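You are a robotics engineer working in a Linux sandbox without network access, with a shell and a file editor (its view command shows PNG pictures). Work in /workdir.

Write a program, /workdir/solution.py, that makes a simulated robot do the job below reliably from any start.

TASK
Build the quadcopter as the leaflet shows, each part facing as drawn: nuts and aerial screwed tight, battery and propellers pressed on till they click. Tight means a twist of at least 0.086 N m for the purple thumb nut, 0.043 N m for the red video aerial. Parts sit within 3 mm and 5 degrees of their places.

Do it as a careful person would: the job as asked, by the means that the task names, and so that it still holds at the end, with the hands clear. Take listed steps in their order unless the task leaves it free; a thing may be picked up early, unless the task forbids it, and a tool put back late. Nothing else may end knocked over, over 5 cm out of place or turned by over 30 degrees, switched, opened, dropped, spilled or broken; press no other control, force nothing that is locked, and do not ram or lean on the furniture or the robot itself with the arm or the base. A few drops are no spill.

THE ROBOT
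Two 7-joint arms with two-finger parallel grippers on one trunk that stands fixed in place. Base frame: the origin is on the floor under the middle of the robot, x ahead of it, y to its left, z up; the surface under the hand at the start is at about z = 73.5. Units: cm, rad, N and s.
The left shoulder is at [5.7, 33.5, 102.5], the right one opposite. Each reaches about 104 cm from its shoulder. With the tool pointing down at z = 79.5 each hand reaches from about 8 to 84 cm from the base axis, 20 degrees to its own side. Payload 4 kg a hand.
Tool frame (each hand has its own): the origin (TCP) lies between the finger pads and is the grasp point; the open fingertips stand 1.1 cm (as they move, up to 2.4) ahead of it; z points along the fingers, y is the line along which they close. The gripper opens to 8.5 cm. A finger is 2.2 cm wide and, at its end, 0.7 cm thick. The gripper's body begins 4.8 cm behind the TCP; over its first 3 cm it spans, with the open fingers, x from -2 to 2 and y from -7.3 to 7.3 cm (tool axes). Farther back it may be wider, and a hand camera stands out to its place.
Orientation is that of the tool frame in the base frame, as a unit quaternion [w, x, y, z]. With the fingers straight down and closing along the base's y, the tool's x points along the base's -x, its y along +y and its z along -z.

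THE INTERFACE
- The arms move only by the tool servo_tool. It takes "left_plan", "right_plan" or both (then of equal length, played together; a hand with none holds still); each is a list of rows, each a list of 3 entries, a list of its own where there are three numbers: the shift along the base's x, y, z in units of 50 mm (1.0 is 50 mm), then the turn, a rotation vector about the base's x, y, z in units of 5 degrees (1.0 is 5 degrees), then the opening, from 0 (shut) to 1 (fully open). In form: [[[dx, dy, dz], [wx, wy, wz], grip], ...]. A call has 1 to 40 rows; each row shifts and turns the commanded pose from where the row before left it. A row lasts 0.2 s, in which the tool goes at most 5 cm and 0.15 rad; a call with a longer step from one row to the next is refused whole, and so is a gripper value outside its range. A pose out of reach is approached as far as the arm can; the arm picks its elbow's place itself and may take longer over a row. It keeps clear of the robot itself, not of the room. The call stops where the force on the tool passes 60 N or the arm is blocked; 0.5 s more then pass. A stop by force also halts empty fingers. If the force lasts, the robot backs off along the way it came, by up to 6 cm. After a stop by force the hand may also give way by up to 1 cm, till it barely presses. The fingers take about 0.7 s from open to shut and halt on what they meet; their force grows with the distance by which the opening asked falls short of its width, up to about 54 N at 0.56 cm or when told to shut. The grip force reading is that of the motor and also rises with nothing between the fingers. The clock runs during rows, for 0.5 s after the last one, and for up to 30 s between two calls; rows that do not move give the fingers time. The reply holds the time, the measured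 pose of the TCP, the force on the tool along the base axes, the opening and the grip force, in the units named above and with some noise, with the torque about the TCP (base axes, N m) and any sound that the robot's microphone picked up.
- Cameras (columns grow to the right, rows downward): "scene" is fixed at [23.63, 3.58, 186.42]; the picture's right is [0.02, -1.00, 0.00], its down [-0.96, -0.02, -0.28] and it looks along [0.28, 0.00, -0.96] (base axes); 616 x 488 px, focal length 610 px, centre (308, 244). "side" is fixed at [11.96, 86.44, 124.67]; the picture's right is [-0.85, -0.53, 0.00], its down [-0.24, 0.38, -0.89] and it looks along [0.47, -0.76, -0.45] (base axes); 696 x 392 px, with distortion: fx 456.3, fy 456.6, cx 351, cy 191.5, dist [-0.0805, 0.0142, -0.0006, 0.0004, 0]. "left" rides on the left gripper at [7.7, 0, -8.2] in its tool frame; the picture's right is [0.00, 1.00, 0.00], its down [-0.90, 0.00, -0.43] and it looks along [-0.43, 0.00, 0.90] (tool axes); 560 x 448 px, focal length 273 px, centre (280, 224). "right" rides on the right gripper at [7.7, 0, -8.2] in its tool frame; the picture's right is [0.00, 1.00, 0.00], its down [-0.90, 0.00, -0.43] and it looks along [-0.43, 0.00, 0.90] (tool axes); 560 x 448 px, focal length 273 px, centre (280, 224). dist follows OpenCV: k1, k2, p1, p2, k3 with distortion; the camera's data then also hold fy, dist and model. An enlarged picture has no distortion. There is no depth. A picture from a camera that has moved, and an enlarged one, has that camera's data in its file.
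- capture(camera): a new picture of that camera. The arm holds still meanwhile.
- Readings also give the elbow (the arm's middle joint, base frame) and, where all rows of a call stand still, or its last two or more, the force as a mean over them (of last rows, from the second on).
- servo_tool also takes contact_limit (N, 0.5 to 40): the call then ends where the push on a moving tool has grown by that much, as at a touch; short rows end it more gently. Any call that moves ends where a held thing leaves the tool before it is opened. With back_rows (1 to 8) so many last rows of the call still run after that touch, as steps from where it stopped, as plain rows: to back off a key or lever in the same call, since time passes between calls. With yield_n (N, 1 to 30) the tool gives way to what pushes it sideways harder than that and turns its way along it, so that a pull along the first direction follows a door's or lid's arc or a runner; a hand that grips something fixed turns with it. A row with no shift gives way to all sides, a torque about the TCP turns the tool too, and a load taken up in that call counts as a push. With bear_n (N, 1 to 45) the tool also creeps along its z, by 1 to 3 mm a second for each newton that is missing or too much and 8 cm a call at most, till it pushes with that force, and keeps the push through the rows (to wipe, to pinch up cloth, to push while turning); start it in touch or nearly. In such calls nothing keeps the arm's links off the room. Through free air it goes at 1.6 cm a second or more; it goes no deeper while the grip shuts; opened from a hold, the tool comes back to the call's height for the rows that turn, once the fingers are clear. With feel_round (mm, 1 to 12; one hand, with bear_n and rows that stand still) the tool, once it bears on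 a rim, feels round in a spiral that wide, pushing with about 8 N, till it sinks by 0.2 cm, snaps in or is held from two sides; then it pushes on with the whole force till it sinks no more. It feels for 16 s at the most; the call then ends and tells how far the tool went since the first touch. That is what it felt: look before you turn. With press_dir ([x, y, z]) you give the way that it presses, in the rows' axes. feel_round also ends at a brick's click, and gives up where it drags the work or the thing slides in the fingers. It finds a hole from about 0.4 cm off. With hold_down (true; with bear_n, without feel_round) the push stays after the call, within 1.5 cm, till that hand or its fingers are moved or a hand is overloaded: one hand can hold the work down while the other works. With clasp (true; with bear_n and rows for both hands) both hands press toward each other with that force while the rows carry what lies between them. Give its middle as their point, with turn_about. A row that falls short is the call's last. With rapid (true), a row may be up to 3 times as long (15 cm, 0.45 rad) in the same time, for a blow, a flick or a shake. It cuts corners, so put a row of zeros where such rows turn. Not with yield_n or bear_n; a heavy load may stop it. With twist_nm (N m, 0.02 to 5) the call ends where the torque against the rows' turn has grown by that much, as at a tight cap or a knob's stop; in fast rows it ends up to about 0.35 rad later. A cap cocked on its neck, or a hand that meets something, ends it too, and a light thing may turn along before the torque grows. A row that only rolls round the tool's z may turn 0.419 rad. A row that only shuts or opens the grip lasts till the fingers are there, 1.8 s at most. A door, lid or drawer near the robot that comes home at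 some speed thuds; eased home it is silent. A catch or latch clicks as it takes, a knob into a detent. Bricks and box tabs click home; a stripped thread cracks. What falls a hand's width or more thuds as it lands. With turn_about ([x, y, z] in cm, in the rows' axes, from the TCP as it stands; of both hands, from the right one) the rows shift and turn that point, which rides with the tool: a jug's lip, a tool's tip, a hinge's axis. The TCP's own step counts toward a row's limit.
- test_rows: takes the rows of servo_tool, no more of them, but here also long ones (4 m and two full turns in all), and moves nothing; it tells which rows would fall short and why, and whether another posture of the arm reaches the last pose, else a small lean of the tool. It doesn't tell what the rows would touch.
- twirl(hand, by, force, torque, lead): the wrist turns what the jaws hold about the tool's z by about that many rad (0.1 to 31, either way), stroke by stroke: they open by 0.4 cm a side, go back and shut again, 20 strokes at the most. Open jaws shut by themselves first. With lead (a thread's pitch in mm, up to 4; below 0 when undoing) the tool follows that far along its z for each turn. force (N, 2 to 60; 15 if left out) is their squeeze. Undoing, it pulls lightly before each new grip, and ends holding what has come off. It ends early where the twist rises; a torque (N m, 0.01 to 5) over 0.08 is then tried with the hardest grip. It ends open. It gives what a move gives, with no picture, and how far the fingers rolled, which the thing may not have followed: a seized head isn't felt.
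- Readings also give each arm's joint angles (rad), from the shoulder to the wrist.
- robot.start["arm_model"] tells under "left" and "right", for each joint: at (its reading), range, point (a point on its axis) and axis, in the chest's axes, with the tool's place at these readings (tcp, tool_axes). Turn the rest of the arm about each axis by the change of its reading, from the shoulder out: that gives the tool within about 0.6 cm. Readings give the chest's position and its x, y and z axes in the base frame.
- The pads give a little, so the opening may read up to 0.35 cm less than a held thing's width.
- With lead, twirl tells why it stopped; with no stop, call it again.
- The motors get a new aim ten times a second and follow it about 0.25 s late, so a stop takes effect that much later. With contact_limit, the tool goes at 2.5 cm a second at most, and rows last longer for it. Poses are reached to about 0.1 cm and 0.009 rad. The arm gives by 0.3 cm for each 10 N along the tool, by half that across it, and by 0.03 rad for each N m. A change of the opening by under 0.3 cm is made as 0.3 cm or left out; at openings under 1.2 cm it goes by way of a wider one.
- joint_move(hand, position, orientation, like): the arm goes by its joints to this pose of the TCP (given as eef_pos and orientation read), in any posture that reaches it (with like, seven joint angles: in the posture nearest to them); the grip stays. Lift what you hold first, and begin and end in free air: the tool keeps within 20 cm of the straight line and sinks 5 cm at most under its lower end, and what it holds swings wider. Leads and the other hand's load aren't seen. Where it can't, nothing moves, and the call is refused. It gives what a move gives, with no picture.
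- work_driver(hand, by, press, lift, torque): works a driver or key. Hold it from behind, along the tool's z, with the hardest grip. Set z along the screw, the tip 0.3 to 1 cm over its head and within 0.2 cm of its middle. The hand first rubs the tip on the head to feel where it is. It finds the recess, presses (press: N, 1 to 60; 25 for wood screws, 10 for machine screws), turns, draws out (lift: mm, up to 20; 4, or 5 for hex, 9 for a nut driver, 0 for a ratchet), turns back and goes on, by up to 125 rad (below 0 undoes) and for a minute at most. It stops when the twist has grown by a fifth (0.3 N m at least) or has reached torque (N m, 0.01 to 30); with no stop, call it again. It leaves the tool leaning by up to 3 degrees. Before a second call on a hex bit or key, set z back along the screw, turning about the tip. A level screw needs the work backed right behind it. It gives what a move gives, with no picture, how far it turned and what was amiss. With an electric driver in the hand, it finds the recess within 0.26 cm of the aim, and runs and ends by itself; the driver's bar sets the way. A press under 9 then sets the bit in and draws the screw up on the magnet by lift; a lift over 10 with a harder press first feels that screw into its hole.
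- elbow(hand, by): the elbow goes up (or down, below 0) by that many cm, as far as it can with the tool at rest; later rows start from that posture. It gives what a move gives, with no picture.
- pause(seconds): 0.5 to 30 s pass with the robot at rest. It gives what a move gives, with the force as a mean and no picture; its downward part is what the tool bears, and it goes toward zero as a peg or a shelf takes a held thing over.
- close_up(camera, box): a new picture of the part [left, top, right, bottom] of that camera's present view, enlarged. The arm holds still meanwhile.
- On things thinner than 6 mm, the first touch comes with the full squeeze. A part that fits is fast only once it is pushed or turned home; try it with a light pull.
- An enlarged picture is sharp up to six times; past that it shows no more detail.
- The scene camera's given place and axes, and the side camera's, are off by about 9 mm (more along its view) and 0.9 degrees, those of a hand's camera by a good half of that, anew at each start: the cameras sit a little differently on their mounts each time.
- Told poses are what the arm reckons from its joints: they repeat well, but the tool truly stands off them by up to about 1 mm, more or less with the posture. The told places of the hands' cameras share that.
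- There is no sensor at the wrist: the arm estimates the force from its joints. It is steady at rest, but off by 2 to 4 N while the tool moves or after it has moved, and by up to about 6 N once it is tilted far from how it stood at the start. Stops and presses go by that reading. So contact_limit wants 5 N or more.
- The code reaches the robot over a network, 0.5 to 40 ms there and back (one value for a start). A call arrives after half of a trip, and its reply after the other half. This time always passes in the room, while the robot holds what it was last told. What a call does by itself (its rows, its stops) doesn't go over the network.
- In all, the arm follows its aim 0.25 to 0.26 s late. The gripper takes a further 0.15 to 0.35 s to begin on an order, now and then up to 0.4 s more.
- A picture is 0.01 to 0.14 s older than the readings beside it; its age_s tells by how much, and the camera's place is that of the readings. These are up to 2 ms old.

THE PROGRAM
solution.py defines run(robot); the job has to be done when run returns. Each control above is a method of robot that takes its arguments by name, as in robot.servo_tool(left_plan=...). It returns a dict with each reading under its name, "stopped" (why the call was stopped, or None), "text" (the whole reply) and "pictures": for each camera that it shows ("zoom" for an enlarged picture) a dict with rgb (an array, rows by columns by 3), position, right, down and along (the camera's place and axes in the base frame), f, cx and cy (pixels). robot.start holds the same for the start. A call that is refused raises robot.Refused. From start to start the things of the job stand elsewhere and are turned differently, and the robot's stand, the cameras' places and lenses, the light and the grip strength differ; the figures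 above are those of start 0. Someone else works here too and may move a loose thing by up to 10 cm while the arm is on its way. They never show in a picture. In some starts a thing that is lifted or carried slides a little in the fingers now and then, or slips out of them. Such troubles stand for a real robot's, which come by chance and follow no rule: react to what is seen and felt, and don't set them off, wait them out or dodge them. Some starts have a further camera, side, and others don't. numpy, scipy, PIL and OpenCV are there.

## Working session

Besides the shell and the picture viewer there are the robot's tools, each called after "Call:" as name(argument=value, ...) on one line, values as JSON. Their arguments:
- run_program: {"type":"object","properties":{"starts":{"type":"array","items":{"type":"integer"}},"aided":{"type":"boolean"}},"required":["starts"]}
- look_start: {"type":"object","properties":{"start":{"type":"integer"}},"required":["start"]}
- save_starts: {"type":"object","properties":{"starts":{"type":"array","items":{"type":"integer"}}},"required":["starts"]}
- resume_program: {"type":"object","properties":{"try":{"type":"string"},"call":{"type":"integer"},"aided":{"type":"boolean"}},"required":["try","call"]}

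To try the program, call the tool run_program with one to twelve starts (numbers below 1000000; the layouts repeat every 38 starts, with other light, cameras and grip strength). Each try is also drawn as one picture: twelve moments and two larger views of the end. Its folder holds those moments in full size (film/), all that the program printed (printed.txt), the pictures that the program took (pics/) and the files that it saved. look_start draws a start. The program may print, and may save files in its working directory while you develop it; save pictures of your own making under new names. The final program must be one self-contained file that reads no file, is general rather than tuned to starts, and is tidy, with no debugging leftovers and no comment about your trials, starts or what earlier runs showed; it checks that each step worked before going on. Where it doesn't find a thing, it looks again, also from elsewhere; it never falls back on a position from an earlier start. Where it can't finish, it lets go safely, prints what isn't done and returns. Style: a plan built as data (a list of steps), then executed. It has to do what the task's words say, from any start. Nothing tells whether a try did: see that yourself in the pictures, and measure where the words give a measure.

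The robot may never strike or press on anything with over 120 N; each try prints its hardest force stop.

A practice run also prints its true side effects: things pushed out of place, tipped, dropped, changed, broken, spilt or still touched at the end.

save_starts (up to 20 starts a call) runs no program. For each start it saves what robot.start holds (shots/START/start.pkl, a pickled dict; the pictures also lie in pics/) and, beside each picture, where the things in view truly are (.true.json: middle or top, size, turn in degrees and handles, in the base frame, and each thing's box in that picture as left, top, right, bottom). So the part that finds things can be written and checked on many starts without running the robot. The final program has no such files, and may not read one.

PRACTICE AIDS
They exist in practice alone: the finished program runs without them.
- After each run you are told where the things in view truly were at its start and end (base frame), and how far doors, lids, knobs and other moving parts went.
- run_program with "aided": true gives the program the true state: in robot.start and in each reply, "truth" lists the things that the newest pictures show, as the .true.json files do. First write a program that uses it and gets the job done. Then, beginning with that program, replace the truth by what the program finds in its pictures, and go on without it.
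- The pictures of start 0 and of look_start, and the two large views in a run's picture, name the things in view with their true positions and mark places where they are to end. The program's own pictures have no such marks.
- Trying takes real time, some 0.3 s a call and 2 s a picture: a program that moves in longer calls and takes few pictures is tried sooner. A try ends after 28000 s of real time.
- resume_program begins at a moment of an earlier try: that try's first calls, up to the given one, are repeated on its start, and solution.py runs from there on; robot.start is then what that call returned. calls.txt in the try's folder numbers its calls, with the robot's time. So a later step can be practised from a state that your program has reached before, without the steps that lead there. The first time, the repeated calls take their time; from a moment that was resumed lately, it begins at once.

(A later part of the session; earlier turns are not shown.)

Call:
run_program(starts=[4,8,6,9,22,1,7,5,11,12,13,14], aided=true)

```text
start 4: the program ran to its end; ended at 2231 s after 967 calls; force stops 0; side effects: none; picture: runs/028_start4/film.png
truly, at the start (base frame, cm): drone bottom plate middle [51.0, -0.6, 76.2], turned -94.0 degrees; blue motor driver board middle [37.7, -2.3, 74.1], turned 116.0 degrees; purple flight controller middle [68.4, 6.2, 74.1], turned -75.0 degrees; small drone camera middle [35.3, -11.7, 74.8], turned -87.0 degrees; drone top plate middle [43.6, 42.6, 74.1], turned 3.0 degrees; red motor arm middle [33.9, 12.1, 76.0], turned -71.0 degrees; red motor arm middle [52.8, 28.2, 76.0], turned 86.0 degrees; white motor arm middle [44.0, 17.6, 76.0], turned 118.0 degrees; white motor arm middle [32.0, 40.7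, 76.0], turned -103.0 degrees; purple thumb nut middle [57.2, 44.4, 74.4], turned -94.0 degrees; purple thumb nut middle [56.8, 37.5, 74.4], turned -55.0 degrees; purple thumb nut middle [62.2, 38.1, 74.4], turned -31.0 degrees; purple thumb nut middle [60.7, 32.7, 74.4], turned -128.0 degrees; red video aerial middle [59.7, 15.6, 74.3], turned 112.0 degrees; grey flight battery middle [47.7, -13.7, 75.0], turned 49.0 degrees; yellow propeller middle [40.9, -25.5, 74.6], turned 88.0 degrees
truly, at the end (base frame, cm): drone bottom plate middle [51.1, -0.5, 76.2], turned -94.0 degrees; blue motor driver board middle [52.1, -0.6, 75.0], turned -94.0 degrees; purple flight controller middle [51.2, -0.5, 76.0], turned -94.0 degrees; small drone camera middle [44.2, -0.1, 75.7], turned -94.0 degrees; drone top plate middle [43.6, 42.6, 74.1], turned 3.0 degrees; red motor arm middle [45.2, 6.2, 76.0], turned 132.0 degrees; red motor arm middle [44.4, -6.6, 76.0], turned -138.0 degrees; white motor arm middle [57.2, -7.3, 76.0], turned -48.0 degrees; white motor arm middle [32.0, 40.7, 76.0], turned -103.0 degrees; purple thumb nut middle [57.2, 44.4, 74.4], turned -94.0 degrees; purple thumb nut middle [56.8, 37.5, 74.4], turned -55.0 degrees; purple thumb nut middle [62.2, 38.1, 74.4], turned -31.0 degrees; purple thumb nut middle [60.7, 32.7, 74.4], turned -128.0 degrees; red video aerial middle [59.7, 15.6, 74.3], turned 112.0 degrees; grey flight battery middle [47.7, -13.7, 75.0], turned 49.0 degrees; yellow propeller middle [40.9, -25.5, 74.6], turned 88.0 degrees
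Not done: mounting the rear right arm, mounting the top plate, mounting the front left nut, mounting the front right nut, mounting the rear left nut, mounting the rear right nut, mounting the aerial, mounting the battery, mounting the front left propeller, mounting the front right propeller, mounting the rear left propeller, mounting the rear right propeller

start 8: the program ran to its end; ended at 992 s after 573 calls; force stops 0; side effects: none; picture: runs/028_start8/film.png
truly, at the start (base frame, cm): drone bottom plate middle [55.9, 1.7, 76.2], turned 1.0 degrees; blue motor driver board middle [40.6, 4.4, 74.1], turned 106.0 degrees; purple flight controller middle [36.9, -3.5, 74.1], turned -131.0 degrees; small drone camera middle [67.9, -3.7, 74.8], turned 40.0 degrees; drone top plate middle [46.0, 48.5, 74.1], turned -143.0 degrees; red motor arm middle [35.1, 19.6, 76.0], turned -86.0 degrees; red motor arm middle [51.9, 22.3, 76.0], turned 88.0 degrees; white motor arm middle [42.8, 24.3, 76.0], turned 94.0 degrees; white motor arm middle [59.8, 33.5, 76.0], turned 4.0 degrees; purple thumb nut middle [69.2, 15.4, 74.4], turned -72.0 degrees; purple thumb nut middle [54.4, 14.4, 74.4], turned 73.0 degrees; purple thumb nut middle [62.3, 12.6, 74.4], turned 112.0 degrees; purple thumb nut middle [47.5, 29.1, 74.4], turned 37.0 degrees; red video aerial middle [59.4, 19.5, 74.3], turned 128.0 degrees; grey flight battery middle [73.6, -29.7, 75.0], turned -26.0 degrees; yellow propeller middle [35.5, -21.2, 74.6], turned 122.0 degrees
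truly, at the end (base frame, cm): drone bottom plate middle [52.6, -2.5, 76.2], turned -17.0 degrees; blue motor driver board middle [52.9, -1.6, 75.0], turned -17.0 degrees; purple flight controller middle [52.7, -2.4, 76.0], turned -17.0 degrees; small drone camera middle [50.6, -9.1, 75.7], turned -17.0 degrees; drone top plate middle [52.6, -2.5, 78.1], turned -17.0 degrees; red motor arm middle [56.9, -10.3, 76.0], turned -61.0 degrees; red motor arm middle [44.7, -6.7, 76.0], turned -151.0 degrees; white motor arm middle [60.5, 2.0, 76.0], turned 30.0 degrees; white motor arm middle [48.2, 5.5, 76.0], turned 121.0 degrees; purple thumb nut middle [50.4, 1.9, 79.0], turned -166.0 degrees; purple thumb nut middle [54.9, -6.6, 79.0], turned -44.0 degrees; purple thumb nut middle [48.4, -4.6, 79.0], turned 6.0 degrees; purple thumb nut middle [56.9, -0.1, 79.0], turned -130.0 degrees; red video aerial middle [59.4, 19.5, 74.3], turned 128.0 degrees; grey flight battery middle [73.6, -29.7, 75.0], turned -26.0 degrees; yellow propeller middle [35.5, -21.2, 74.6], turned 122.0 degrees
Not done: mounting the aerial, mounting the battery, mounting the front left propeller, mounting the front right propeller, mounting the rear left propeller, mounting the rear right propeller

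start 6: the program ran to its end; ended at 2135 s after 1158 calls; force stops 0; side effects: none; picture: runs/028_start6/film.png
truly, at the start (base frame, cm): drone bottom plate middle [59.1, 11.1, 76.2], turned -87.0 degrees; blue motor driver board middle [40.4, 13.7, 74.1], turned -75.0 degrees; purple flight controller middle [49.7, -1.3, 74.1], turned -135.0 degrees; small drone camera middle [39.5, 5.7, 74.8], turned 31.0 degrees; drone top plate middle [53.1, 54.3, 74.1], turned -84.0 degrees; red motor arm middle [36.3, 27.1, 76.0], turned -87.0 degrees; red motor arm middle [42.5, 31.8, 76.0], turned -76.0 degrees; white motor arm middle [57.4, 31.2, 76.0], turned 148.0 degrees; white motor arm middle [57.3, 23.0, 76.0], turned -2.0 degrees; purple thumb nut middle [41.3, 40.6, 74.4], turned 7.0 degrees; purple thumb nut middle [81.1, 41.6, 74.4], turned -90.0 degrees; purple thumb nut middle [78.2, 36.4, 74.4], turned -4.0 degrees; purple thumb nut middle [75.5, 39.8, 74.4], turned 0.0 degrees; red video aerial middle [80.1, 32.4, 74.3], turned 46.0 degrees; grey flight battery middle [68.8, -15.2, 75.0], turned -55.0 degrees; yellow propeller middle [38.6, -15.4, 74.6], turned -155.0 degrees
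truly, at the end (base frame, cm): drone bottom plate middle [49.8, -0.6, 76.2], turned -118.0 degrees; blue motor driver board middle [50.7, -1.1, 75.0], turned -118.0 degrees; purple flight controller middle [50.0, -0.7, 76.0], turned -118.0 degrees; small drone camera middle [43.7, 2.6, 75.7], turned -118.0 degrees; drone top plate middle [49.8, -0.6, 78.1], turned -118.0 degrees; red motor arm middle [41.4, -3.5, 76.0], turned -160.0 degrees; red motor arm middle [47.2, 7.9, 76.0], turned 109.0 degrees; white motor arm middle [58.6, 2.0, 76.0], turned 17.0 degrees; white motor arm middle [52.7, -9.3, 76.0], turned -73.0 degrees; purple thumb nut middle [45.4, -2.1, 79.0], turned -113.0 degrees; purple thumb nut middle [54.6, 0.8, 79.0], turned 133.0 degrees; purple thumb nut middle [51.4, -5.2, 79.0], turned -129.0 degrees; purple thumb nut middle [48.5, 3.9, 79.0], turned -127.0 degrees; red video aerial middle [55.6, -3.6, 81.7], turned -72.0 degrees; grey flight battery middle [50.0, -0.7, 79.3], turned -118.0 degrees; yellow propeller middle [52.2, -12.2, 78.8], turned 167.0 degrees
BUG 520 ValueError('matmul: Input operand 0 does not have enough dimensions (has 0, gufu
The quadcopter is built.

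start 9: the program ran to its end; ended at 878 s after 510 calls; force stops 0; side effects: none; picture: runs/028_start9/film.png
truly, at the start (base frame, cm): drone bottom plate middle [46.1, -6.7, 76.2], turned 92.0 degrees; blue motor driver board middle [57.3, 12.3, 74.1], turned -93.0 degrees; purple flight controller middle [52.6, -17.5, 74.1], turned -55.0 degrees; small drone camera middle [69.2, -18.4, 74.8], turned 170.0 degrees; drone top plate middle [39.4, 44.3, 74.1], turned 12.0 degrees; red motor arm middle [80.1, 26.6, 76.0], turned 60.0 degrees; red motor arm middle [65.5, 10.1, 76.0], turned 103.0 degrees; white motor arm middle [60.1, 22.4, 76.0], turned -90.0 degrees; white motor arm middle [40.5, 19.8, 76.0], turned -121.0 degrees; purple thumb nut middle [54.5, 25.0, 74.4], turned 77.0 degrees; purple thumb nut middle [59.7, 45.6, 74.4], turned -110.0 degrees; purple thumb nut middle [61.9, 33.7, 74.4], turned -124.0 degrees; purple thumb nut middle [51.3, 16.0, 74.4], turned 161.0 degrees; red video aerial middle [49.9, 3.4, 74.3], turned -52.0 degrees; grey flight battery middle [62.5, -10.5, 75.0], turned 32.0 degrees; yellow propeller middle [41.3, -32.5, 74.6], turned -57.0 degrees
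truly, at the end (base frame, cm): drone bottom plate middle [45.8, -6.1, 76.2], turned 93.0 degrees; blue motor driver board middle [44.8, -6.2, 75.0], turned 93.0 degrees; purple flight controller middle [45.7, -6.1, 76.0], turned 93.0 degrees; small drone camera middle [52.7, -5.7, 75.7], turned 93.0 degrees; drone top plate middle [45.8, -6.1, 78.1], turned 93.0 degrees; red motor arm middle [52.4, -12.2, 76.0], turned -43.0 degrees; red motor arm middle [51.8, 0.6, 76.0], turned 47.0 degrees; white motor arm middle [39.7, -12.9, 76.0], turned -131.0 degrees; white motor arm middle [39.0, 0.0, 76.0], turned 137.0 degrees; purple thumb nut middle [42.1, -2.9, 79.0], turned -35.0 degrees; purple thumb nut middle [42.5, -9.7, 79.0], turned 124.0 degrees; purple thumb nut middle [49.2, -9.3, 79.0], turned 120.0 degrees; purple thumb nut middle [48.9, -2.5, 79.0], turned 47.0 degrees; red video aerial middle [39.3, -6.4, 81.7], turned -59.0 degrees; grey flight battery middle [45.7, -6.1, 79.3], turned 93.0 degrees; yellow propeller middle [56.0, -15.6, 78.8], turned -43.0 degrees
The quadcopter is built.

start 22: the program ran to its end; ended at 948 s after 596 calls; force stops 0; side effects: none; picture: runs/028_start22/film.png
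truly, at the start (base frame, cm): drone bottom plate middle [67.9, -15.4, 76.2], turned 10.0 degrees; blue motor driver board middle [51.5, 5.3, 74.1], turned 80.0 degrees; purple flight controller middle [55.7, -26.0, 74.1], turned -7.0 degrees; small drone camera middle [80.4, -1.7, 74.8], turned -83.0 degrees; drone top plate middle [92.6, 20.7, 74.1], turned 115.0 degrees; red motor arm middle [48.3, 12.7, 76.0], turned -23.0 degrees; red motor arm middle [61.6, 16.7, 76.0], turned 85.0 degrees; white motor arm middle [63.7, 3.7, 76.0], turned -1.0 degrees; white motor arm middle [70.6, 14.9, 76.0], turned 89.0 degrees; purple thumb nut middle [55.2, -8.9, 74.4], turned 125.0 degrees; purple thumb nut middle [56.4, 16.1, 74.4], turned 163.0 degrees; purple thumb nut middle [73.0, 4.3, 74.4], turned 68.0 degrees; purple thumb nut middle [55.0, -13.5, 74.4], turned 122.0 degrees; red video aerial middle [82.6, -13.8, 74.3], turned 4.0 degrees; grey flight battery middle [70.3, -36.9, 75.0], turned 118.0 degrees; yellow propeller middle [44.8, -26.1, 74.6], turned -93.0 degrees
truly, at the end (base frame, cm): drone bottom plate middle [60.3, -26.0, 76.2], turned 24.0 degrees; blue motor driver board middle [60.0, -25.1, 75.0], turned 24.0 degrees; purple flight controller middle [60.3, -25.9, 76.0], turned 24.0 degrees; small drone camera middle [63.1, -32.3, 75.7], turned 24.0 degrees; drone top plate middle [60.3, -26.0, 78.1], turned 24.0 degrees; red motor arm middle [68.7, -29.1, 76.0], turned -21.0 degrees; red motor arm middle [57.0, -34.3, 76.0], turned -112.0 degrees; white motor arm middle [63.5, -17.4, 76.0], turned 70.0 degrees; white motor arm middle [51.8, -22.7, 76.0], turned 160.0 degrees; purple thumb nut middle [58.5, -30.3, 79.0], turned 10.0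 degrees; purple thumb nut middle [62.0, -21.4, 79.0], turned 37.0 degrees; purple thumb nut middle [55.8, -24.1, 79.0], turned -55.0 degrees; purple thumb nut middle [64.7, -27.6, 79.0], turned 14.0 degrees; red video aerial middle [57.7, -20.0, 81.7], turned 114.0 degrees; grey flight battery middle [60.2, -25.9, 79.3], turned 24.0 degrees; yellow propeller middle [55.1, -39.0, 78.8], turned -112.0 degrees
The quadcopter is built.

start 1: the program ran to its end; ended at 1252 s after 709 calls; force stops 1, the hardest at 84 N; side effects: none; picture: runs/028_start1/film.png
truly, at the start (base frame, cm): drone bottom plate middle [56.3, -1.7, 76.2], turned 3.0 degrees; blue motor driver board middle [56.0, 15.3, 74.1], turned -79.0 degrees; purple flight controller middle [76.0, 9.5, 74.1], turned -152.0 degrees; small drone camera middle [46.7, -1.1, 74.8], turned 156.0 degrees; drone top plate middle [50.1, 48.9, 74.1], turned 22.0 degrees; red motor arm middle [40.8, 20.7, 76.0], turned -52.0 degrees; red motor arm middle [51.6, 26.9, 76.0], turned 86.0 degrees; white motor arm middle [70.0, 3.1, 76.0], turned 180.0 degrees; white motor arm middle [61.4, 29.3, 76.0], turned -63.0 degrees; purple thumb nut middle [71.2, 40.3, 74.4], turned -115.0 degrees; purple thumb nut middle [71.2, 15.7, 74.4], turned -130.0 degrees; purple thumb nut middle [39.3, 40.7, 74.4], turned -10.0 degrees; purple thumb nut middle [44.1, 35.8, 74.4], turned 18.0 degrees; red video aerial middle [79.2, -3.9, 74.3], turned -8.0 degrees; grey flight battery middle [76.5, -15.1, 75.0], turned 38.0 degrees; yellow propeller middle [45.9, -19.0, 74.6], turned -66.0 degrees
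truly, at the end (base frame, cm): drone bottom plate middle [48.2, -6.1, 76.2], turned 18.0 degrees; blue motor driver board middle [47.9, -5.2, 75.0], turned 18.0 degrees; purple flight controller middle [48.2, -6.0, 76.0], turned 18.0 degrees; small drone camera middle [50.3, -12.6, 75.7], turned 18.0 degrees; drone top plate middle [48.2, -6.1, 78.1], turned 18.0 degrees; red motor arm middle [56.3, -9.9, 76.0], turned -25.0 degrees; red motor arm middle [43.9, -14.0, 76.0], turned -119.0 degrees; white motor arm middle [40.1, -1.8, 76.0], turned 152.0 degrees; white motor arm middle [52.1, 2.2, 76.0], turned 65.0 degrees; purple thumb nut middle [71.2, 40.3, 74.4], turned -115.0 degrees; purple thumb nut middle [71.2, 15.7, 74.4], turned -130.0 degrees; purple thumb nut middle [39.3, 40.7, 74.4], turned -10.0 degrees; purple thumb nut middle [44.1, 35.8, 74.4], turned 18.0 degrees; red video aerial middle [79.2, -3.9, 74.3], turned -8.0 degrees; grey flight battery middle [76.5, -15.1, 75.0], turned 38.0 degrees; yellow propeller middle [62.0, -52.7, 74.6], turned -60.0 degrees
Not done: mounting the top plate, mounting the front left nut, mounting the front right nut, mounting the rear left nut, mounting the rear right nut, mounting the aerial, mounting the battery, mounting the front left propeller, mounting the front right propeller, mounting the rear left propeller, mounting the rear right propeller

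start 7: the program ran to its end; ended at 899 s after 544 calls; force stops 0; side effects: none; picture: runs/028_start7/film.png
truly, at the start (base frame, cm): drone bottom plate middle [55.1, 4.1, 76.2], turned -87.0 degrees; blue motor driver board middle [45.1, 16.6, 74.1], turned -120.0 degrees; purple flight controller middle [70.1, 6.5, 74.1], turned 44.0 degrees; small drone camera middle [39.5, 25.7, 74.8], turned -97.0 degrees; drone top plate middle [43.0, 51.4, 74.1], turned 176.0 degrees; red motor arm middle [54.7, 51.0, 76.0], turned 67.0 degrees; red motor arm middle [67.2, 17.8, 76.0], turned 96.0 degrees; white motor arm middle [41.6, 35.9, 76.0], turned -127.0 degrees; white motor arm middle [83.0, 24.9, 76.0], turned 140.0 degrees; purple thumb nut middle [57.5, 30.6, 74.4], turned -59.0 degrees; purple thumb nut middle [67.4, 52.5, 74.4], turned 127.0 degrees; purple thumb nut middle [49.0, 30.8, 74.4], turned 59.0 degrees; purple thumb nut middle [69.5, 44.2, 74.4], turned 113.0 degrees; red video aerial middle [57.3, 18.7, 74.3], turned -142.0 degrees; grey flight battery middle [63.5, -24.6, 75.0], turned -62.0 degrees; yellow propeller middle [39.9, -13.9, 74.6], turned 162.0 degrees
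truly, at the end (base frame, cm): drone bottom plate middle [50.3, 2.4, 76.2], turned -74.0 degrees; blue motor driver board middle [51.2, 2.7, 75.0], turned -73.0 degrees; purple flight controller middle [50.5, 2.5, 76.0], turned -73.0 degrees; small drone camera middle [43.8, 0.5, 75.7], turned -73.0 degrees; drone top plate middle [50.3, 2.4, 78.1], turned -74.0 degrees; red motor arm middle [42.5, 6.7, 76.0], turned 153.0 degrees; red motor arm middle [46.1, -5.5, 76.0], turned -119.0 degrees; white motor arm middle [58.3, -1.9, 76.0], turned -30.0 degrees; white motor arm middle [54.7, 10.5, 76.0], turned 63.0 degrees; purple thumb nut middle [48.2, -1.7, 79.0], turned -178.0 degrees; purple thumb nut middle [54.7, 0.2, 79.0], turned 18.0 degrees; purple thumb nut middle [46.2, 4.8, 79.0], turned -62.0 degrees; purple thumb nut middle [52.7, 6.7, 79.0], turned -6.0 degrees; red video aerial middle [56.6, 4.3, 81.7], turned 143.0 degrees; grey flight battery middle [50.4, 2.5, 79.3], turned -73.0 degrees; yellow propeller middle [38.0, 8.9, 78.8], turned 155.0 degrees
The quadcopter is built.

start 5: the program ran to its end; ended at 706 s after 434 calls; force stops 0; side effects: none; picture: runs/028_start5/film.png
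truly, at the start (base frame, cm): drone bottom plate middle [49.9, -13.8, 76.2], turned 14.0 degrees; blue motor driver board middle [60.6, 9.2, 74.1], turned -14.0 degrees; purple flight controller middle [40.4, 16.3, 74.1], turned 49.0 degrees; small drone camera middle [36.6, -20.8, 74.8], turned 6.0 degrees; drone top plate middle [47.6, 37.9, 74.1], turned -53.0 degrees; red motor arm middle [37.5, 3.1, 76.0], turned 5.0 degrees; red motor arm middle [70.9, 7.6, 76.0], turned 179.0 degrees; white motor arm middle [51.0, 3.8, 76.0], turned -25.0 degrees; white motor arm middle [66.7, -4.7, 76.0], turned 95.0 degrees; purple thumb nut middle [64.0, 24.5, 74.4], turned 168.0 degrees; purple thumb nut middle [66.8, -13.4, 74.4], turned -42.0 degrees; purple thumb nut middle [45.6, 19.8, 74.4], turned -169.0 degrees; purple thumb nut middle [52.0, 12.3, 74.4], turned -157.0 degrees; red video aerial middle [32.7, 15.1, 74.3], turned -46.0 degrees; grey flight battery middle [68.0, -32.8, 75.0], turned 19.0 degrees; yellow propeller middle [41.0, -32.7, 74.6], turned -55.0 degrees
truly, at the end (base frame, cm): drone bottom plate middle [50.1, -8.1, 76.2], turned 13.0 degrees; blue motor driver board middle [49.9, -7.2, 75.0], turned 13.0 degrees; purple flight controller middle [50.1, -7.9, 76.0], turned 13.0 degrees; small drone camera middle [51.6, -14.8, 75.7], turned 13.0 degrees; drone top plate middle [50.1, -8.1, 78.1], turned 13.0 degrees; red motor arm middle [57.7, -12.7, 76.0], turned -32.0 degrees; red motor arm middle [45.2, -15.6, 76.0], turned -123.0 degrees; white motor arm middle [54.7, -0.2, 76.0], turned 60.0 degrees; white motor arm middle [42.3, -3.2, 76.0], turned 150.0 degrees; purple thumb nut middle [52.6, -3.9, 79.0], turned 36.0 degrees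; purple thumb nut middle [46.0, -5.4, 79.0], turned -170.0 degrees; purple thumb nut middle [47.5, -12.0, 79.0], turned 76.0 degrees; purple thumb nut middle [54.1, -10.5, 79.0], turned 64.0 degrees; red video aerial middle [48.6, -1.7, 81.7], turned 152.0 degrees; grey flight battery middle [50.0, -7.9, 79.3], turned 13.0 degrees; yellow propeller middle [57.2, 1.4, 78.8], turned -60.0 degrees
The quadcopter is built.

start 11: the program ran to its end; ended at 1056 s after 601 calls; force stops 0; side effects: none; picture: runs/028_start11/film.png
truly, at the start (base frame, cm): drone bottom plate middle [48.6, -0.5, 76.2], turned -89.0 degrees; blue motor driver board middle [50.8, 12.0, 74.1], turned 31.0 degrees; purple flight controller middle [31.6, 0.6, 74.1], turned 25.0 degrees; small drone camera middle [29.8, -5.0, 74.8], turned 88.0 degrees; drone top plate middle [37.6, 40.8, 74.1], turned -69.0 degrees; red motor arm middle [35.7, 10.4, 76.0], turned -95.0 degrees; red motor arm middle [45.0, 24.9, 76.0], turned 88.0 degrees; white motor arm middle [63.3, 13.1, 76.0], turned 150.0 degrees; white motor arm middle [53.2, 28.9, 76.0], turned 83.0 degrees; purple thumb nut middle [38.7, 27.7, 74.4], turned -121.0 degrees; purple thumb nut middle [50.1, 41.7, 74.4], turned 15.0 degrees; purple thumb nut middle [65.0, 20.2, 74.4], turned 129.0 degrees; purple thumb nut middle [55.5, 49.2, 74.4], turned 179.0 degrees; red video aerial middle [45.1, 33.5, 74.3], turned 139.0 degrees; grey flight battery middle [68.8, -14.2, 75.0], turned 172.0 degrees; yellow propeller middle [35.6, -19.0, 74.6], turned -144.0 degrees
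truly, at the end (base frame, cm): drone bottom plate middle [50.1, -1.3, 76.2], turned -104.0 degrees; blue motor driver board middle [51.0, -1.6, 75.0], turned -104.0 degrees; purple flight controller middle [50.2, -1.3, 76.0], turned -104.0 degrees; small drone camera middle [43.4, 0.4, 75.7], turned -104.0 degrees; drone top plate middle [50.1, -1.3, 78.1], turned -104.0 degrees; red motor arm middle [42.5, -6.1, 76.0], turned -147.0 degrees; red motor arm middle [45.5, 6.4, 76.0], turned 123.0 degrees; white motor arm middle [58.0, 3.2, 76.0], turned 30.0 degrees; white motor arm middle [54.7, -9.2, 76.0], turned -62.0 degrees; purple thumb nut middle [54.4, 1.1, 79.0], turned 110.0 degrees; purple thumb nut middle [52.7, -5.5, 79.0], turned -97.0 degrees; purple thumb nut middle [47.8, 2.8, 79.0], turned 3.0 degrees; purple thumb nut middle [46.1, -3.8, 79.0], turned 67.0 degrees; red video aerial middle [56.4, -2.9, 81.7], turned -56.0 degrees; grey flight battery middle [50.2, -1.3, 79.3], turned -104.0 degrees; yellow propeller middle [54.8, -12.1, 78.8], turned 178.0 degrees
The quadcopter is built.

start 12: the program ran to its end; ended at 734 s after 453 calls; force stops 0; side effects: none; picture: runs/028_start12/film.png
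truly, at the start (base frame, cm): drone bottom plate middle [54.3, -10.0, 76.2], turned -90.0 degrees; blue motor driver board middle [41.4, -1.7, 74.1], turned 172.0 degrees; purple flight controller middle [69.5, -17.2, 74.1], turned -39.0 degrees; small drone camera middle [62.4, -34.8, 74.8], turned 140.0 degrees; drone top plate middle [41.7, 33.7, 74.1], turned 154.0 degrees; red motor arm middle [38.1, 14.7, 76.0], turned 88.0 degrees; red motor arm middle [68.4, 0.1, 76.0], turned 9.0 degrees; white motor arm middle [46.9, 17.3, 76.0], turned -4.0 degrees; white motor arm middle [56.4, 3.9, 76.0], turned -94.0 degrees; purple thumb nut middle [46.5, 3.2, 74.4], turned 5.0 degrees; purple thumb nut middle [31.2, 13.4, 74.4], turned 135.0 degrees; purple thumb nut middle [64.7, 32.1, 74.4], turned -151.0 degrees; purple thumb nut middle [51.7, 10.7, 74.4], turned 91.0 degrees; red video aerial middle [35.1, -2.3, 74.3], turned 85.0 degrees; grey flight battery middle [53.1, -53.6, 75.0], turned -174.0 degrees; yellow propeller middle [41.5, -27.8, 74.6], turned 42.0 degrees
truly, at the end (base frame, cm): drone bottom plate middle [53.9, -4.0, 76.2], turned -89.0 degrees; blue motor driver board middle [54.9, -4.0, 75.0], turned -89.0 degrees; purple flight controller middle [54.0, -3.9, 76.0], turned -89.0 degrees; small drone camera middle [47.0, -4.0, 75.7], turned -89.0 degrees; drone top plate middle [53.9, -4.0, 78.1], turned -89.0 degrees; red motor arm middle [47.7, -10.5, 76.0], turned -134.0 degrees; red motor arm middle [47.5, 2.3, 76.0], turned 137.0 degrees; white motor arm middle [60.4, -10.3, 76.0], turned -45.0 degrees; white motor arm middle [60.2, 2.5, 76.0], turned 48.0 degrees; purple thumb nut middle [50.6, -0.6, 79.0], turned -125.0 degrees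; purple thumb nut middle [57.4, -7.3, 79.0], turned 6.0 degrees; purple thumb nut middle [57.4, -0.5, 79.0], turned 96.0 degrees; purple thumb nut middle [50.6, -7.4, 79.0], turned -19.0 degrees; red video aerial middle [60.4, -3.9, 81.7], turned 54.0 degrees; grey flight battery middle [54.0, -4.0, 79.3], turned -89.0 degrees; yellow propeller middle [63.3, -11.3, 78.8], turned 74.0 degrees
The quadcopter is built.

start 13: the program ran to its end; ended at 859 s after 501 calls; force stops 0; side effects: none; picture: runs/028_start13/film.png
truly, at the start (base frame, cm): drone bottom plate middle [62.7, 3.5, 76.2], turned -176.0 degrees; blue motor driver board middle [44.9, 17.4, 74.1], turned -172.0 degrees; purple flight controller middle [48.7, 29.4, 74.1], turned -101.0 degrees; small drone camera middle [43.1, 9.6, 74.8], turned -160.0 degrees; drone top plate middle [39.0, 55.6, 74.1], turned 146.0 degrees; red motor arm middle [51.0, 46.0, 76.0], turned 91.0 degrees; red motor arm middle [39.5, 38.7, 76.0], turned 156.0 degrees; white motor arm middle [71.3, 54.0, 76.0], turned 115.0 degrees; white motor arm middle [60.3, 25.8, 76.0], turned -47.0 degrees; purple thumb nut middle [57.2, 38.7, 74.4], turned -82.0 degrees; purple thumb nut middle [54.6, 15.8, 74.4], turned 146.0 degrees; purple thumb nut middle [70.2, 26.1, 74.4], turned 29.0 degrees; purple thumb nut middle [52.0, 37.9, 74.4], turned 80.0 degrees; red video aerial middle [62.7, 18.1, 74.3], turned 2.0 degrees; grey flight battery middle [69.0, -13.1, 75.0], turned 154.0 degrees; yellow propeller middle [39.7, -5.0, 74.6], turned -106.0 degrees
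truly, at the end (base frame, cm): drone bottom plate middle [52.5, -5.8, 76.2], turned -177.0 degrees; blue motor driver board middle [52.6, -6.7, 75.0], turned -177.0 degrees; purple flight controller middle [52.5, -5.9, 76.0], turned -177.0 degrees; small drone camera middle [52.2, 1.1, 75.7], turned -177.0 degrees; drone top plate middle [52.5, -5.8, 78.1], turned -177.0 degrees; red motor arm middle [58.5, 0.8, 76.0], turned 49.0 degrees; red motor arm middle [45.8, 0.1, 76.0], turned 140.0 degrees; white motor arm middle [59.3, -11.9, 76.0], turned -40.0 degrees; white motor arm middle [46.4, -12.6, 76.0], turned -133.0 degrees; purple thumb nut middle [49.3, -9.5, 79.0], turned 155.0 degrees; purple thumb nut middle [49.0, -2.7, 79.0], turned 27.0 degrees; purple thumb nut middle [56.1, -9.1, 79.0], turned -101.0 degrees; purple thumb nut middle [55.8, -2.4, 79.0], turned -71.0 degrees; red video aerial middle [52.9, -12.3, 81.7], turned 58.0 degrees; grey flight battery middle [52.5, -5.9, 79.3], turned -177.0 degrees; yellow propeller middle [61.3, 2.0, 78.8], turned -70.0 degrees
The quadcopter is built.

start 14: the program ran to its end; ended at 767 s after 472 calls; force stops 0; side effects: none; picture: runs/028_start14/film.png
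truly, at the start (base frame, cm): drone bottom plate middle [55.9, -1.7, 76.2], turned -84.0 degrees; blue motor driver board middle [39.7, 19.8, 74.1], turned -87.0 degrees; purple flight controller middle [33.4, -2.2, 74.1], turned -103.0 degrees; small drone camera middle [47.0, 13.5, 74.8], turned -166.0 degrees; drone top plate middle [44.4, 48.6, 74.1], turned 120.0 degrees; red motor arm middle [59.6, 25.8, 76.0], turned -87.0 degrees; red motor arm middle [67.0, 13.4, 76.0], turned -77.0 degrees; white motor arm middle [49.5, 21.0, 76.0], turned 29.0 degrees; white motor arm middle [56.6, 10.0, 76.0], turned 155.0 degrees; purple thumb nut middle [61.7, 42.8, 74.4], turned -95.0 degrees; purple thumb nut middle [68.4, 51.3, 74.4], turned 62.0 degrees; purple thumb nut middle [68.7, 42.2, 74.4], turned -34.0 degrees; purple thumb nut middle [71.3, 26.3, 74.4], turned -155.0 degrees; red video aerial middle [64.8, 51.9, 74.3], turned -12.0 degrees; grey flight battery middle [56.2, -12.7, 75.0], turned 70.0 degrees; yellow propeller middle [37.1, -14.7, 74.6], turned 138.0 degrees
truly, at the end (base frame, cm): drone bottom plate middle [52.3, -3.7, 76.2], turned -56.0 degrees; blue motor driver board middle [53.1, -3.2, 75.0], turned -56.0 degrees; purple flight controller middle [52.4, -3.7, 76.0], turned -56.0 degrees; small drone camera middle [46.6, -7.6, 75.7], turned -56.0 degrees; drone top plate middle [52.3, -3.7, 78.1], turned -56.0 degrees; red motor arm middle [50.6, -12.5, 76.0], turned -101.0 degrees; red motor arm middle [43.5, -2.0, 76.0], turned 171.0 degrees; white motor arm middle [61.3, -5.4, 76.0], turned -10.0 degrees; white motor arm middle [54.1, 5.2, 76.0], turned 80.0 degrees; purple thumb nut middle [51.5, -8.4, 79.0], turned 148.0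 degrees; purple thumb nut middle [53.3, 1.1, 79.0], turned -57.0 degrees; purple thumb nut middle [47.7, -2.7, 79.0], turned -149.0 degrees; purple thumb nut middle [57.1, -4.6, 79.0], turned 66.0 degrees; red video aerial middle [57.7, -0.1, 81.7], turned 165.0 degrees; grey flight battery middle [52.4, -3.7, 79.3], turned -56.0 degrees; yellow propeller middle [38.6, -1.2, 78.8], turned 171.0 degrees
The quadcopter is built.
```

```bash
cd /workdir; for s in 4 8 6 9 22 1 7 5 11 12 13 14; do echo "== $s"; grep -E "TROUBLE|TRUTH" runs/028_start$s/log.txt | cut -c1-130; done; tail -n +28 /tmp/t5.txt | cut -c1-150
```

```text
== 4
[155] TROUBLE the red arm is not where it was
[158] TRUTH red motor arm [39.6, 19.3, 76.0] yaw -73.0 tilt 0 foot 73.5
[315] TROUBLE the white arm was not found
[318] TRUTH red motor arm [45.2, 6.2, 76.0] yaw 132.0 tilt 0 foot 73.5
[318] TRUTH red motor arm [44.4, -6.6, 76.0] yaw -138.0 tilt 0 foot 73.5
[318] TRUTH white motor arm [57.2, -7.3, 76.0] yaw -48.0 tilt 0 foot 73.5
[408] TROUBLE the white arm was not found
[506] TROUBLE the white arm was not found
[598] TROUBLE the white arm was not found
[690] TROUBLE the white arm was not found
[782] TROUBLE the white arm was not found
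[874] TROUBLE the white arm was not found
[966] TROUBLE the white arm was not found
== 8
[310] TROUBLE the left hand fell short of its pose
[315] TRUTH drone bottom plate [52.6, -2.5, 76.2] yaw -17.0 tilt 0 foot 73.5
[315] TRUTH red motor arm [56.9, -10.3, 76.0] yaw -61.0 tilt 0 foot 73.5
[315] TRUTH red motor arm [44.7, -6.7, 76.0] yaw -151.0 tilt 0 foot 73.5
[315] TRUTH white motor arm [60.5, 2.0, 76.0] yaw 30.0 tilt 0 foot 73.5
[315] TRUTH white motor arm [48.2, 5.5, 76.0] yaw 121.0 tilt 0 foot 73.5
[347] TROUBLE the left hand fell short of its pose
[384] TROUBLE the left hand fell short of its pose
[421] TROUBLE the left hand fell short of its pose
[458] TROUBLE the left hand fell short of its pose
[495] TROUBLE the left hand fell short of its pose
[532] TROUBLE the left hand fell short of its pose
[569] TROUBLE the left hand fell short of its pose
== 6
[121] TROUBLE the flight controller is not where it was
[124] TRUTH drone bottom plate [50.0, -0.1, 76.2] yaw -117.0 tilt 0 foot 73.5
[124] TRUTH purple flight controller [65.4, 0.3, 74.1] yaw -157.0 tilt 0 foot 73.5
[211] TROUBLE the red arm slipped out of the fingers
[214] TRUTH red motor arm [42.7, 32.2, 76.0] yaw -73.0 tilt 0 foot 73.5
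[280] TROUBLE the red arm slipped out of the fingers
[283] TRUTH red motor arm [41.4, -2.9, 76.0] yaw -162.0 tilt 0 foot 73.5
[283] TRUTH red motor arm [44.5, 16.6, 76.0] yaw 154.0 tilt 0 foot 73.5
[397] TROUBLE the top plate does not sit right
[400] TRUTH drone top plate [49.8, -0.2, 79.1] yaw -117.0 tilt 5 foot 78.0
[400] TRUTH red motor arm [47.2, 8.4, 76.0] yaw 108.0 tilt 0 foot 73.5
[400] TRUTH white motor arm [58.6, 2.6, 76.0] yaw 17.0 tilt 0 foot 73.5
[400] TRUTH white motor arm [52.7, -8.8, 76.0] yaw -73.0 tilt 0 foot 73.5
[520] TROUBLE matmul: Input operand 0 does not have enough dimensions (has 0, gufunc core with signature (n?,k),(k,m?)->(n?,m?) re
[612] TROUBLE the drone is not where it was
[621] TRUTH drone bottom plate [49.5, -0.6, 76.2] yaw -117.0 tilt 0 foot 73.5
[621] TRUTH drone top plate [42.1, 26.0, 74.2] yaw -117.0 tilt 0 foot 73.5
[621] TRUTH red motor arm [41.0, -3.4, 76.0] yaw -163.0 tilt 0 foot 73.5
[621] TRUTH red motor arm [46.8, 7.9, 76.0] yaw 109.0 tilt 0 foot 73.5
[621] TRUTH white motor arm [58.3, 2.1, 76.0] yaw 17.0 tilt 0 foot 73.5
[621] TRUTH white motor arm [52.6, -9.2, 76.0] yaw -70.0 tilt 0 foot 73.5
[658] TROUBLE the fingers did not get hold of the top plate
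[754] TROUBLE the top plate does not go down onto its seat
[848] TROUBLE the left hand fell short of its pose
[1016] TROUBLE the battery has slid in the fingers
== 9
[316] TROUBLE the battery has shifted in the fingers
[317] TROUBLE the battery slipped out of the fingers
[320] TRUTH drone bottom plate [45.8, -6.1, 76.2] yaw 93.0 tilt 0 foot 73.5
[320] TRUTH red motor arm [52.3, -12.2, 76.0] yaw -43.0 tilt 0 foot 73.5
[320] TRUTH red motor arm [51.8, 0.6, 76.0] yaw 47.0 tilt 0 foot 73.5
[320] TRUTH white motor arm [39.7, -12.9, 76.0] yaw -130.0 tilt 0 foot 73.5
[320] TRUTH white motor arm [38.9, -0.1, 76.0] yaw 138.0 tilt 0 foot 73.5
[320] TRUTH grey flight battery [61.6, -10.1, 75.1] yaw 36.0 tilt 0 foot 73.5
[425] TROUBLE the yellow propeller has slid in the fingers
== 22
[463] TROUBLE the blue propeller has slid in the fingers
[472] TRUTH drone bottom plate [60.2, -26.0, 76.2] yaw 23.0 tilt 0 foot 73.5
[472] TRUTH red motor arm [68.6, -29.1, 76.0] yaw -19.0 tilt 0 foot 73.5
[472] TRUTH red motor arm [56.9, -34.3, 76.0] yaw -110.0 tilt 0 foot 73.5
[472] TRUTH white motor arm [63.3, -17.5, 76.0] yaw 70.0 tilt 0 foot 73.5
[472] TRUTH white motor arm [51.7, -22.7, 76.0] yaw 161.0 tilt 0 foot 73.5
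[472] TRUTH yellow propeller [64.7, -54.3, 74.6] yaw -90.0 tilt 0 foot 73.5
== 1
[258] TROUBLE the top plate does not sit right
[261] TRUTH drone bottom plate [54.1, -4.3, 76.2] yaw 18.0 tilt 0 foot 73.5
[261] TRUTH red motor arm [62.1, -8.2, 76.0] yaw -27.0 tilt 0 foot 73.5
[261] TRUTH red motor arm [50.0, -12.2, 76.0] yaw -117.0 tilt 0 foot 73.5
[261] TRUTH white motor arm [46.0, 0.0, 76.0] yaw 153.0 tilt 0 foot 73.5
[261] TRUTH white motor arm [58.1, 3.9, 76.0] yaw 63.0 tilt 0 foot 73.5
[261] TRUTH yellow propeller [62.0, -52.7, 74.6] yaw -60.0 tilt 0 foot 73.5
[299] TROUBLE the drone is not where it was
[308] TRUTH drone bottom plate [48.1, -28.1, 76.2] yaw 18.0 tilt 0 foot 73.5
[308] TRUTH blue motor driver board [47.8, -27.2, 75.0] yaw 18.0 tilt 0 foot 74.4
[308] TRUTH purple flight controller [48.0, -28.0, 76.0] yaw 18.0 tilt 0 foot 75.4
[308] TRUTH small drone camera [50.2, -34.6, 75.7] yaw 18.0 tilt 0 foot 74.4
[308] TRUTH drone top plate [48.1, -28.1, 78.8] yaw 18.0 tilt 3 foot 77.9
[308] TRUTH red motor arm [56.1, -32.1, 76.0] yaw -28.0 tilt 0 foot 73.5
[308] TRUTH red motor arm [43.9, -36.0, 76.0] yaw -118.0 tilt 0 foot 73.5
[308] TRUTH white motor arm [40.0, -23.8, 76.0] yaw 151.0 tilt 0 foot 73.5
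[308] TRUTH white motor arm [52.1, -19.9, 76.0] yaw 64.0 tilt 0 foot 73.5
[346] TROUBLE the right hand fell short of its pose
[355] TRUTH drone bottom plate [48.2, -6.1, 76.2] yaw 18.0 tilt 0 foot 73.5
[355] TRUTH blue motor driver board [47.9, -5.2, 75.0] yaw 18.0 tilt 0 foot 74.4
[355] TRUTH purple flight controller [48.2, -6.0, 76.0] yaw 18.0 tilt 0 foot 75.4
[355] TRUTH small drone camera [50.3, -12.6, 75.7] yaw 18.0 tilt 0 foot 74.4
[355] TRUTH drone top plate [48.2, -6.1, 78.1] yaw 18.0 tilt 0 foot 77.4
[355] TRUTH red motor arm [56.3, -9.9, 76.0] yaw -25.0 tilt 0 foot 73.5
[355] TRUTH red motor arm [43.9, -14.0, 76.0] yaw -119.0 tilt 0 foot 73.5
[355] TRUTH white motor arm [40.1, -1.8, 76.0] yaw 152.0 tilt 0 foot 73.5
[355] TRUTH white motor arm [52.1, 2.2, 76.0] yaw 65.0 tilt 0 foot 73.5
[432] TROUBLE the bottom plate was not found
[501] TROUBLE the bottom plate was not found
[570] TROUBLE the bottom plate was not found
[639] TROUBLE the bottom plate was not found
[708] TROUBLE the bottom plate was not found
== 7
[233] TROUBLE the top plate has slid in the fingers
[242] TRUTH drone bottom plate [50.1, 2.1, 76.2] yaw -73.0 tilt 0 foot 73.5
[242] TRUTH red motor arm [42.2, 6.4, 76.0] yaw 153.0 tilt 0 foot 73.5
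[242] TRUTH red motor arm [45.9, -5.8, 76.0] yaw -119.0 tilt 0 foot 73.5
[242] TRUTH white motor arm [58.2, -2.0, 76.0] yaw -27.0 tilt 0 foot 73.5
[242] TRUTH white motor arm [54.4, 10.2, 76.0] yaw 63.0 tilt 0 foot 73.5
[242] TRUTH yellow propeller [45.3, -26.8, 74.6] yaw 165.0 tilt 0 foot 73.5
[274] TROUBLE the top plate is not where it was
== 5
== 11
[95] TROUBLE the fingers did not get hold of the driver board
[98] TRUTH drone bottom plate [49.8, -2.0, 76.2] yaw -104.0 tilt 0 foot 73.5
[98] TRUTH blue motor driver board [41.0, 12.8, 74.1] yaw 41.0 tilt 0 foot 73.5
[291] TROUBLE the thumb nut slipped out of the fingers
[294] TRUTH drone bottom plate [50.0, -1.7, 76.2] yaw -103.0 tilt 0 foot 73.5
[294] TRUTH red motor arm [42.4, -6.5, 76.0] yaw -149.0 tilt 0 foot 73.5
[294] TRUTH red motor arm [45.4, 5.9, 76.0] yaw 121.0 tilt 0 foot 73.5
[294] TRUTH white motor arm [57.9, 2.9, 76.0] yaw 31.0 tilt 0 foot 73.5
[294] TRUTH white motor arm [54.8, -9.5, 76.0] yaw -59.0 tilt 0 foot 73.5
[294] TRUTH purple thumb nut [49.0, 12.9, 74.4] yaw 178.0 tilt 0 foot 73.5
[419] TROUBLE the aerial has slid in the fingers
[428] TRUTH red motor arm [45.3, 6.2, 76.0] yaw 122.0 tilt 0 foot 73.5
[428] TRUTH red video aerial [45.3, 33.8, 74.3] yaw 139.0 tilt 88 foot 73.1
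== 12
== 13
[298] TROUBLE the thumb nut slipped out of the fingers
[301] TRUTH drone bottom plate [52.5, -5.7, 76.2] yaw -178.0 tilt 0 foot 73.5
[301] TRUTH red motor arm [58.5, 0.8, 76.0] yaw 49.0 tilt 0 foot 73.5
[301] TRUTH red motor arm [45.8, 0.2, 76.0] yaw 140.0 tilt 0 foot 73.5
[301] TRUTH white motor arm [59.2, -11.9, 76.0] yaw -41.0 tilt 0 foot 73.5
[301] TRUTH white motor arm [46.3, -12.5, 76.0] yaw -132.0 tilt 0 foot 73.5
[301] TRUTH purple thumb nut [67.8, 20.1, 74.4] yaw 22.0 tilt 0 foot 73.5
[301] TRUTH yellow propeller [66.3, -39.8, 74.6] yaw -105.0 tilt 0 foot 73.5
== 14
driver board down[-1.  0.  0.] m0.45 (55, 28) (r g0 c1.3 lean45/35 tilt10)->0 OK 25 s
driver board down[-1.  0.  0.] m0.45 (42, -25) (r g0 c1.3 lean45/35 tilt10)->0 OK 7 s
driver board down[-1.  0.  0.] m0.45 (66, -26) (r g0 c1.3 lean45/35 tilt10)->0 OK 22 s
driver board down[-0.6 -0.8 -0.1] m0.14 (55, 28) RAKE 0 s
driver board down[-0.6 -0.8 -0.1] m0.14 (42, -25) RAKE 0 s
driver board down[-0.6 -0.8 -0.1] m0.14 (66, -26) RAKE 0 s
driver board down[-0.6  0.8 -0.1] m0.15 (55, 28) RAKE 0 s
driver board down[-0.6  0.8 -0.1] m0.15 (42, -25) RAKE 0 s
driver board down[-0.6  0.8 -0.1] m0.15 (66, -26) RAKE 0 s
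driver board down[ 0.  -1.  -0.1] m0.16 (55, 28) RAKE 0 s
driver board down[ 0.  -1.  -0.1] m0.16 (42, -25) RAKE 0 s
driver board down[ 0.  -1.  -0.1] m0.16 (66, -26) RAKE 0 s
driver board down[ 0. -0.  1.] m0.29 (55, 28) (l g1 c3.2 lean35/55 tilt90)->83 RAKE 1 s
driver board down[ 0. -0.  1.] m0.29 (42, -25) (l g1 c3.1 lean45/45 tilt90)->83 RAKE 1 s
driver board down[ 0. -0.  1.] m0.29 (66, -26) (r g1 c3.0 lean35/55 tilt90)->83 RAKE 1 s
driver board down[ 0.   1.  -0.1] m0.16 (55, 28) RAKE 0 s
driver board down[ 0.   1.  -0.1] m0.16 (42, -25) RAKE 0 s
driver board down[ 0.   1.  -0.1] m0.16 (66, -26) RAKE 0 s
driver board down[ 1.  0. -0.] m0.29 (55, 28) (r g0 c1.3 lean45/33 tilt10)->0 OK 22 s
driver board down[ 1.  0. -0.] m0.29 (42, -25) (l g0 c1.4 lean35/33 tilt20)->0 OK 4 s
driver board down[ 1.  0. -0.] m0.29 (66, -26) (r g0 c1.5 lean24/44 tilt20)->0 OK 1 s
flight controller down[-1.  0. -0.] m0.24 (55, 28) (r g0 c1.4 lean45/33 tilt10)->0 OK 8 s
flight controller down[-1.  0. -0.] m0.24 (42, -25) (r g0 c1.3 lean45/33 tilt10)->0 OK 25 s
flight controller down[-1.  0. -0.] m0.24 (66, -26) (r g0 c0.9 lean12/46 tilt30)->0 OK 5 s
flight controller down[-0. -0.  1.] m0.63 (55, 28) (l g0 c0.2 lean1/1 tilt179) (l g0 c0.2 lean1/1 tilt179) (l g0 c0.2 lean1/1 tilt179) (l g0 c0.2 lean
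flight controller down[-0. -0.  1.] m0.63 (42, -25) (r g0 c0.3 lean1/1 tilt179) (l g0 c0.2 lean1/1 tilt179) (l g0 c0.2 lean1/1 tilt179) (l g0 c0.2 lea
flight controller down[-0. -0.  1.] m0.63 (66, -26) (r g0 c0.2 lean1/1 tilt179) (l g0 c0.2 lean1/1 tilt179) (l g0 c0.2 lean1/1 tilt179) (l g0 c0.2 lea
flight controller down[ 0.  -1.  -0.1] m0.12 (55, 28) (r g2 c1.7 lean45/31 tilt10)->0 OK 4 s
flight controller down[ 0.  -1.  -0.1] m0.12 (42, -25) (r g2 c1.6 lean45/31 tilt10)->0 OK 8 s
flight controller down[ 0.  -1.  -0.1] m0.12 (66, -26) (r g2 c1.6 lean45/31 tilt10)->0 OK 8 s
flight controller down[ 0.   1.  -0.1] m0.12 (55, 28) (l g2 c1.6 lean45/31 tilt10)->0 OK 16 s
flight controller down[ 0.   1.  -0.1] m0.12 (42, -25) (r g2 c1.6 lean45/31 tilt10)->0 OK 11 s
flight controller down[ 0.   1.  -0.1] m0.12 (66, -26) (r g2 c1.3 lean12/54 tilt20)->0 OK 16 s
flight controller down[ 1.  0. -0.] m0.24 (55, 28) (l g0 c1.2 lean24/44 tilt20)->0 OK 16 s
flight controller down[ 1.  0. -0.] m0.24 (42, -25) (r g0 c1.3 lean45/33 tilt10)->0 OK 33 s
flight controller down[ 1.  0. -0.] m0.24 (66, -26) (r g0 c1.3 lean45/33 tilt10)->0 OK 9 s
aerial down[-1.  -0.2 -0. ] m0.13 (55, 28) (r g0 c1.4 lean35/52 tilt0) OK 1 s
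aerial down[-1.  -0.2 -0. ] m0.13 (42, -25) (l g0 c1.3 lean35/52 tilt0) OK 1 s
aerial down[-1.  -0.2 -0. ] m0.13 (66, -26) (r g0 c1.4 lean35/52 tilt0) OK 0 s
aerial down[-0. -0.  1.] m0.58 (55, 28) (r g0 c0.9 lean52/18 tilt110)->0 OK 27 s
aerial down[-0. -0.  1.] m0.58 (42, -25) (l g0 c0.9 lean52/18 tilt110)->0 OK 24 s
aerial down[-0. -0.  1.] m0.58 (66, -26) (l g0 c0.9 lean52/18 tilt110)->87 (r g0 c1.5 lean35/52 tilt0) OK 36 s
camera down[-1. -0. -0.] m1.09 (55, 28) (l g0 c1.3 lean35/55 tilt0) OK 0 s
camera down[-1. -0. -0.] m1.09 (42, -25) (r g0 c1.7 lean35/55 tilt0) OK 1 s
camera down[-1. -0. -0.] m1.09 (66, -26) (r g0 c1.5 lean35/55 tilt0) OK 1 s
camera down[-0. -1. -0.] m0.68 (55, 28) (l g2 c3.2 lean35/55 tilt0) OK 0 s
camera down[-0. -1. -0.] m0.68 (42, -25) (l g2 c3.3 lean35/55 tilt0) OK 0 s
camera down[-0. -1. -0.] m0.68 (66, -26) (r g2 c2.9 lean35/55 tilt0) OK 1 s
camera down[-0.  0.  1.] m0.79 (55, 28) (l g0 c1.2 lean24/56 tilt100)->90 (r g0 c1.4 lean45/45 tilt0) OK 3 s
camera down[-0.  0.  1.] m0.79 (42, -25) (r g0 c1.2 lean24/56 tilt100)->90 (l g0 c1.4 lean45/45 tilt0) OK 4 s
camera down[-0.  0.  1.] m0.79 (66, -26) (l g0 c1.3 lean45/35 tilt100)->90 (r g0 c1.3 lean45/45 tilt0) OK 2 s
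camera down[ 0.  1. -0.] m0.68 (55, 28) (r g2 c3.1 lean35/55 tilt0) OK 0 s
camera down[ 0.  1. -0.] m0.68 (42, -25) (l g2 c2.9 lean35/55 tilt0) OK 0 s
camera down[ 0.  1. -0.] m0.68 (66, -26) (r g2 c2.9 lean35/55 tilt0) OK 3 s
camera down[ 0.6 -0.  -0.8] m0.23 (55, 28) (l g0 c0.5 lean35/5 tilt0) OK 1 s
camera down[ 0.6 -0.  -0.8] m0.23 (42, -25) (r g0 c0.5 lean0/40 tilt0) OK 1 s
camera down[ 0.6 -0.  -0.8] m0.23 (66, -26) (r g0 c0.5 lean12/28 tilt0) OK 1 s
camera down[ 1.  0. -0.] m0.25 (55, 28) (r g0 c1.2 lean35/55 tilt0) OK 0 s
camera down[ 1.  0. -0.] m0.25 (42, -25) (l g0 c1.3 lean45/45 tilt0) OK 0 s
camera down[ 1.  0. -0.] m0.25 (66, -26) (r g0 c1.5 lean35/55 tilt0) OK 0 s
thumb nut down[-1.  -0.1 -0. ] m0.10 (55, 28) (r g0 c1.8 lean25/56 tilt10)->1 OK 1 s
thumb nut down[-1.  -0.1 -0. ] m0.10 (42, -25) (r g0 c1.8 lean25/56 tilt10)->1 OK 1 s
thumb nut down[-1.  -0.1 -0. ] m0.10 (66, -26) (r g0 c1.6 lean25/56 tilt10)->1 OK 1 s
thumb nut down[-0.  0.  1.] m0.76 (55, 28) (r g1 c2.5 lean52/18 tilt110)->1 OK 20 s
thumb nut down[-0.  0.  1.] m0.76 (42, -25) (l g1 c2.4 lean52/17 tilt110)->90 (r g0 c1.6 lean25/56 tilt10)->1 OK 21 s
thumb nut down[-0.  0.  1.] m0.76 (66, -26) (l g1 c2.5 lean52/18 tilt110)->90 (r g0 c1.5 lean25/56 tilt10)->1 OK 24 s
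```

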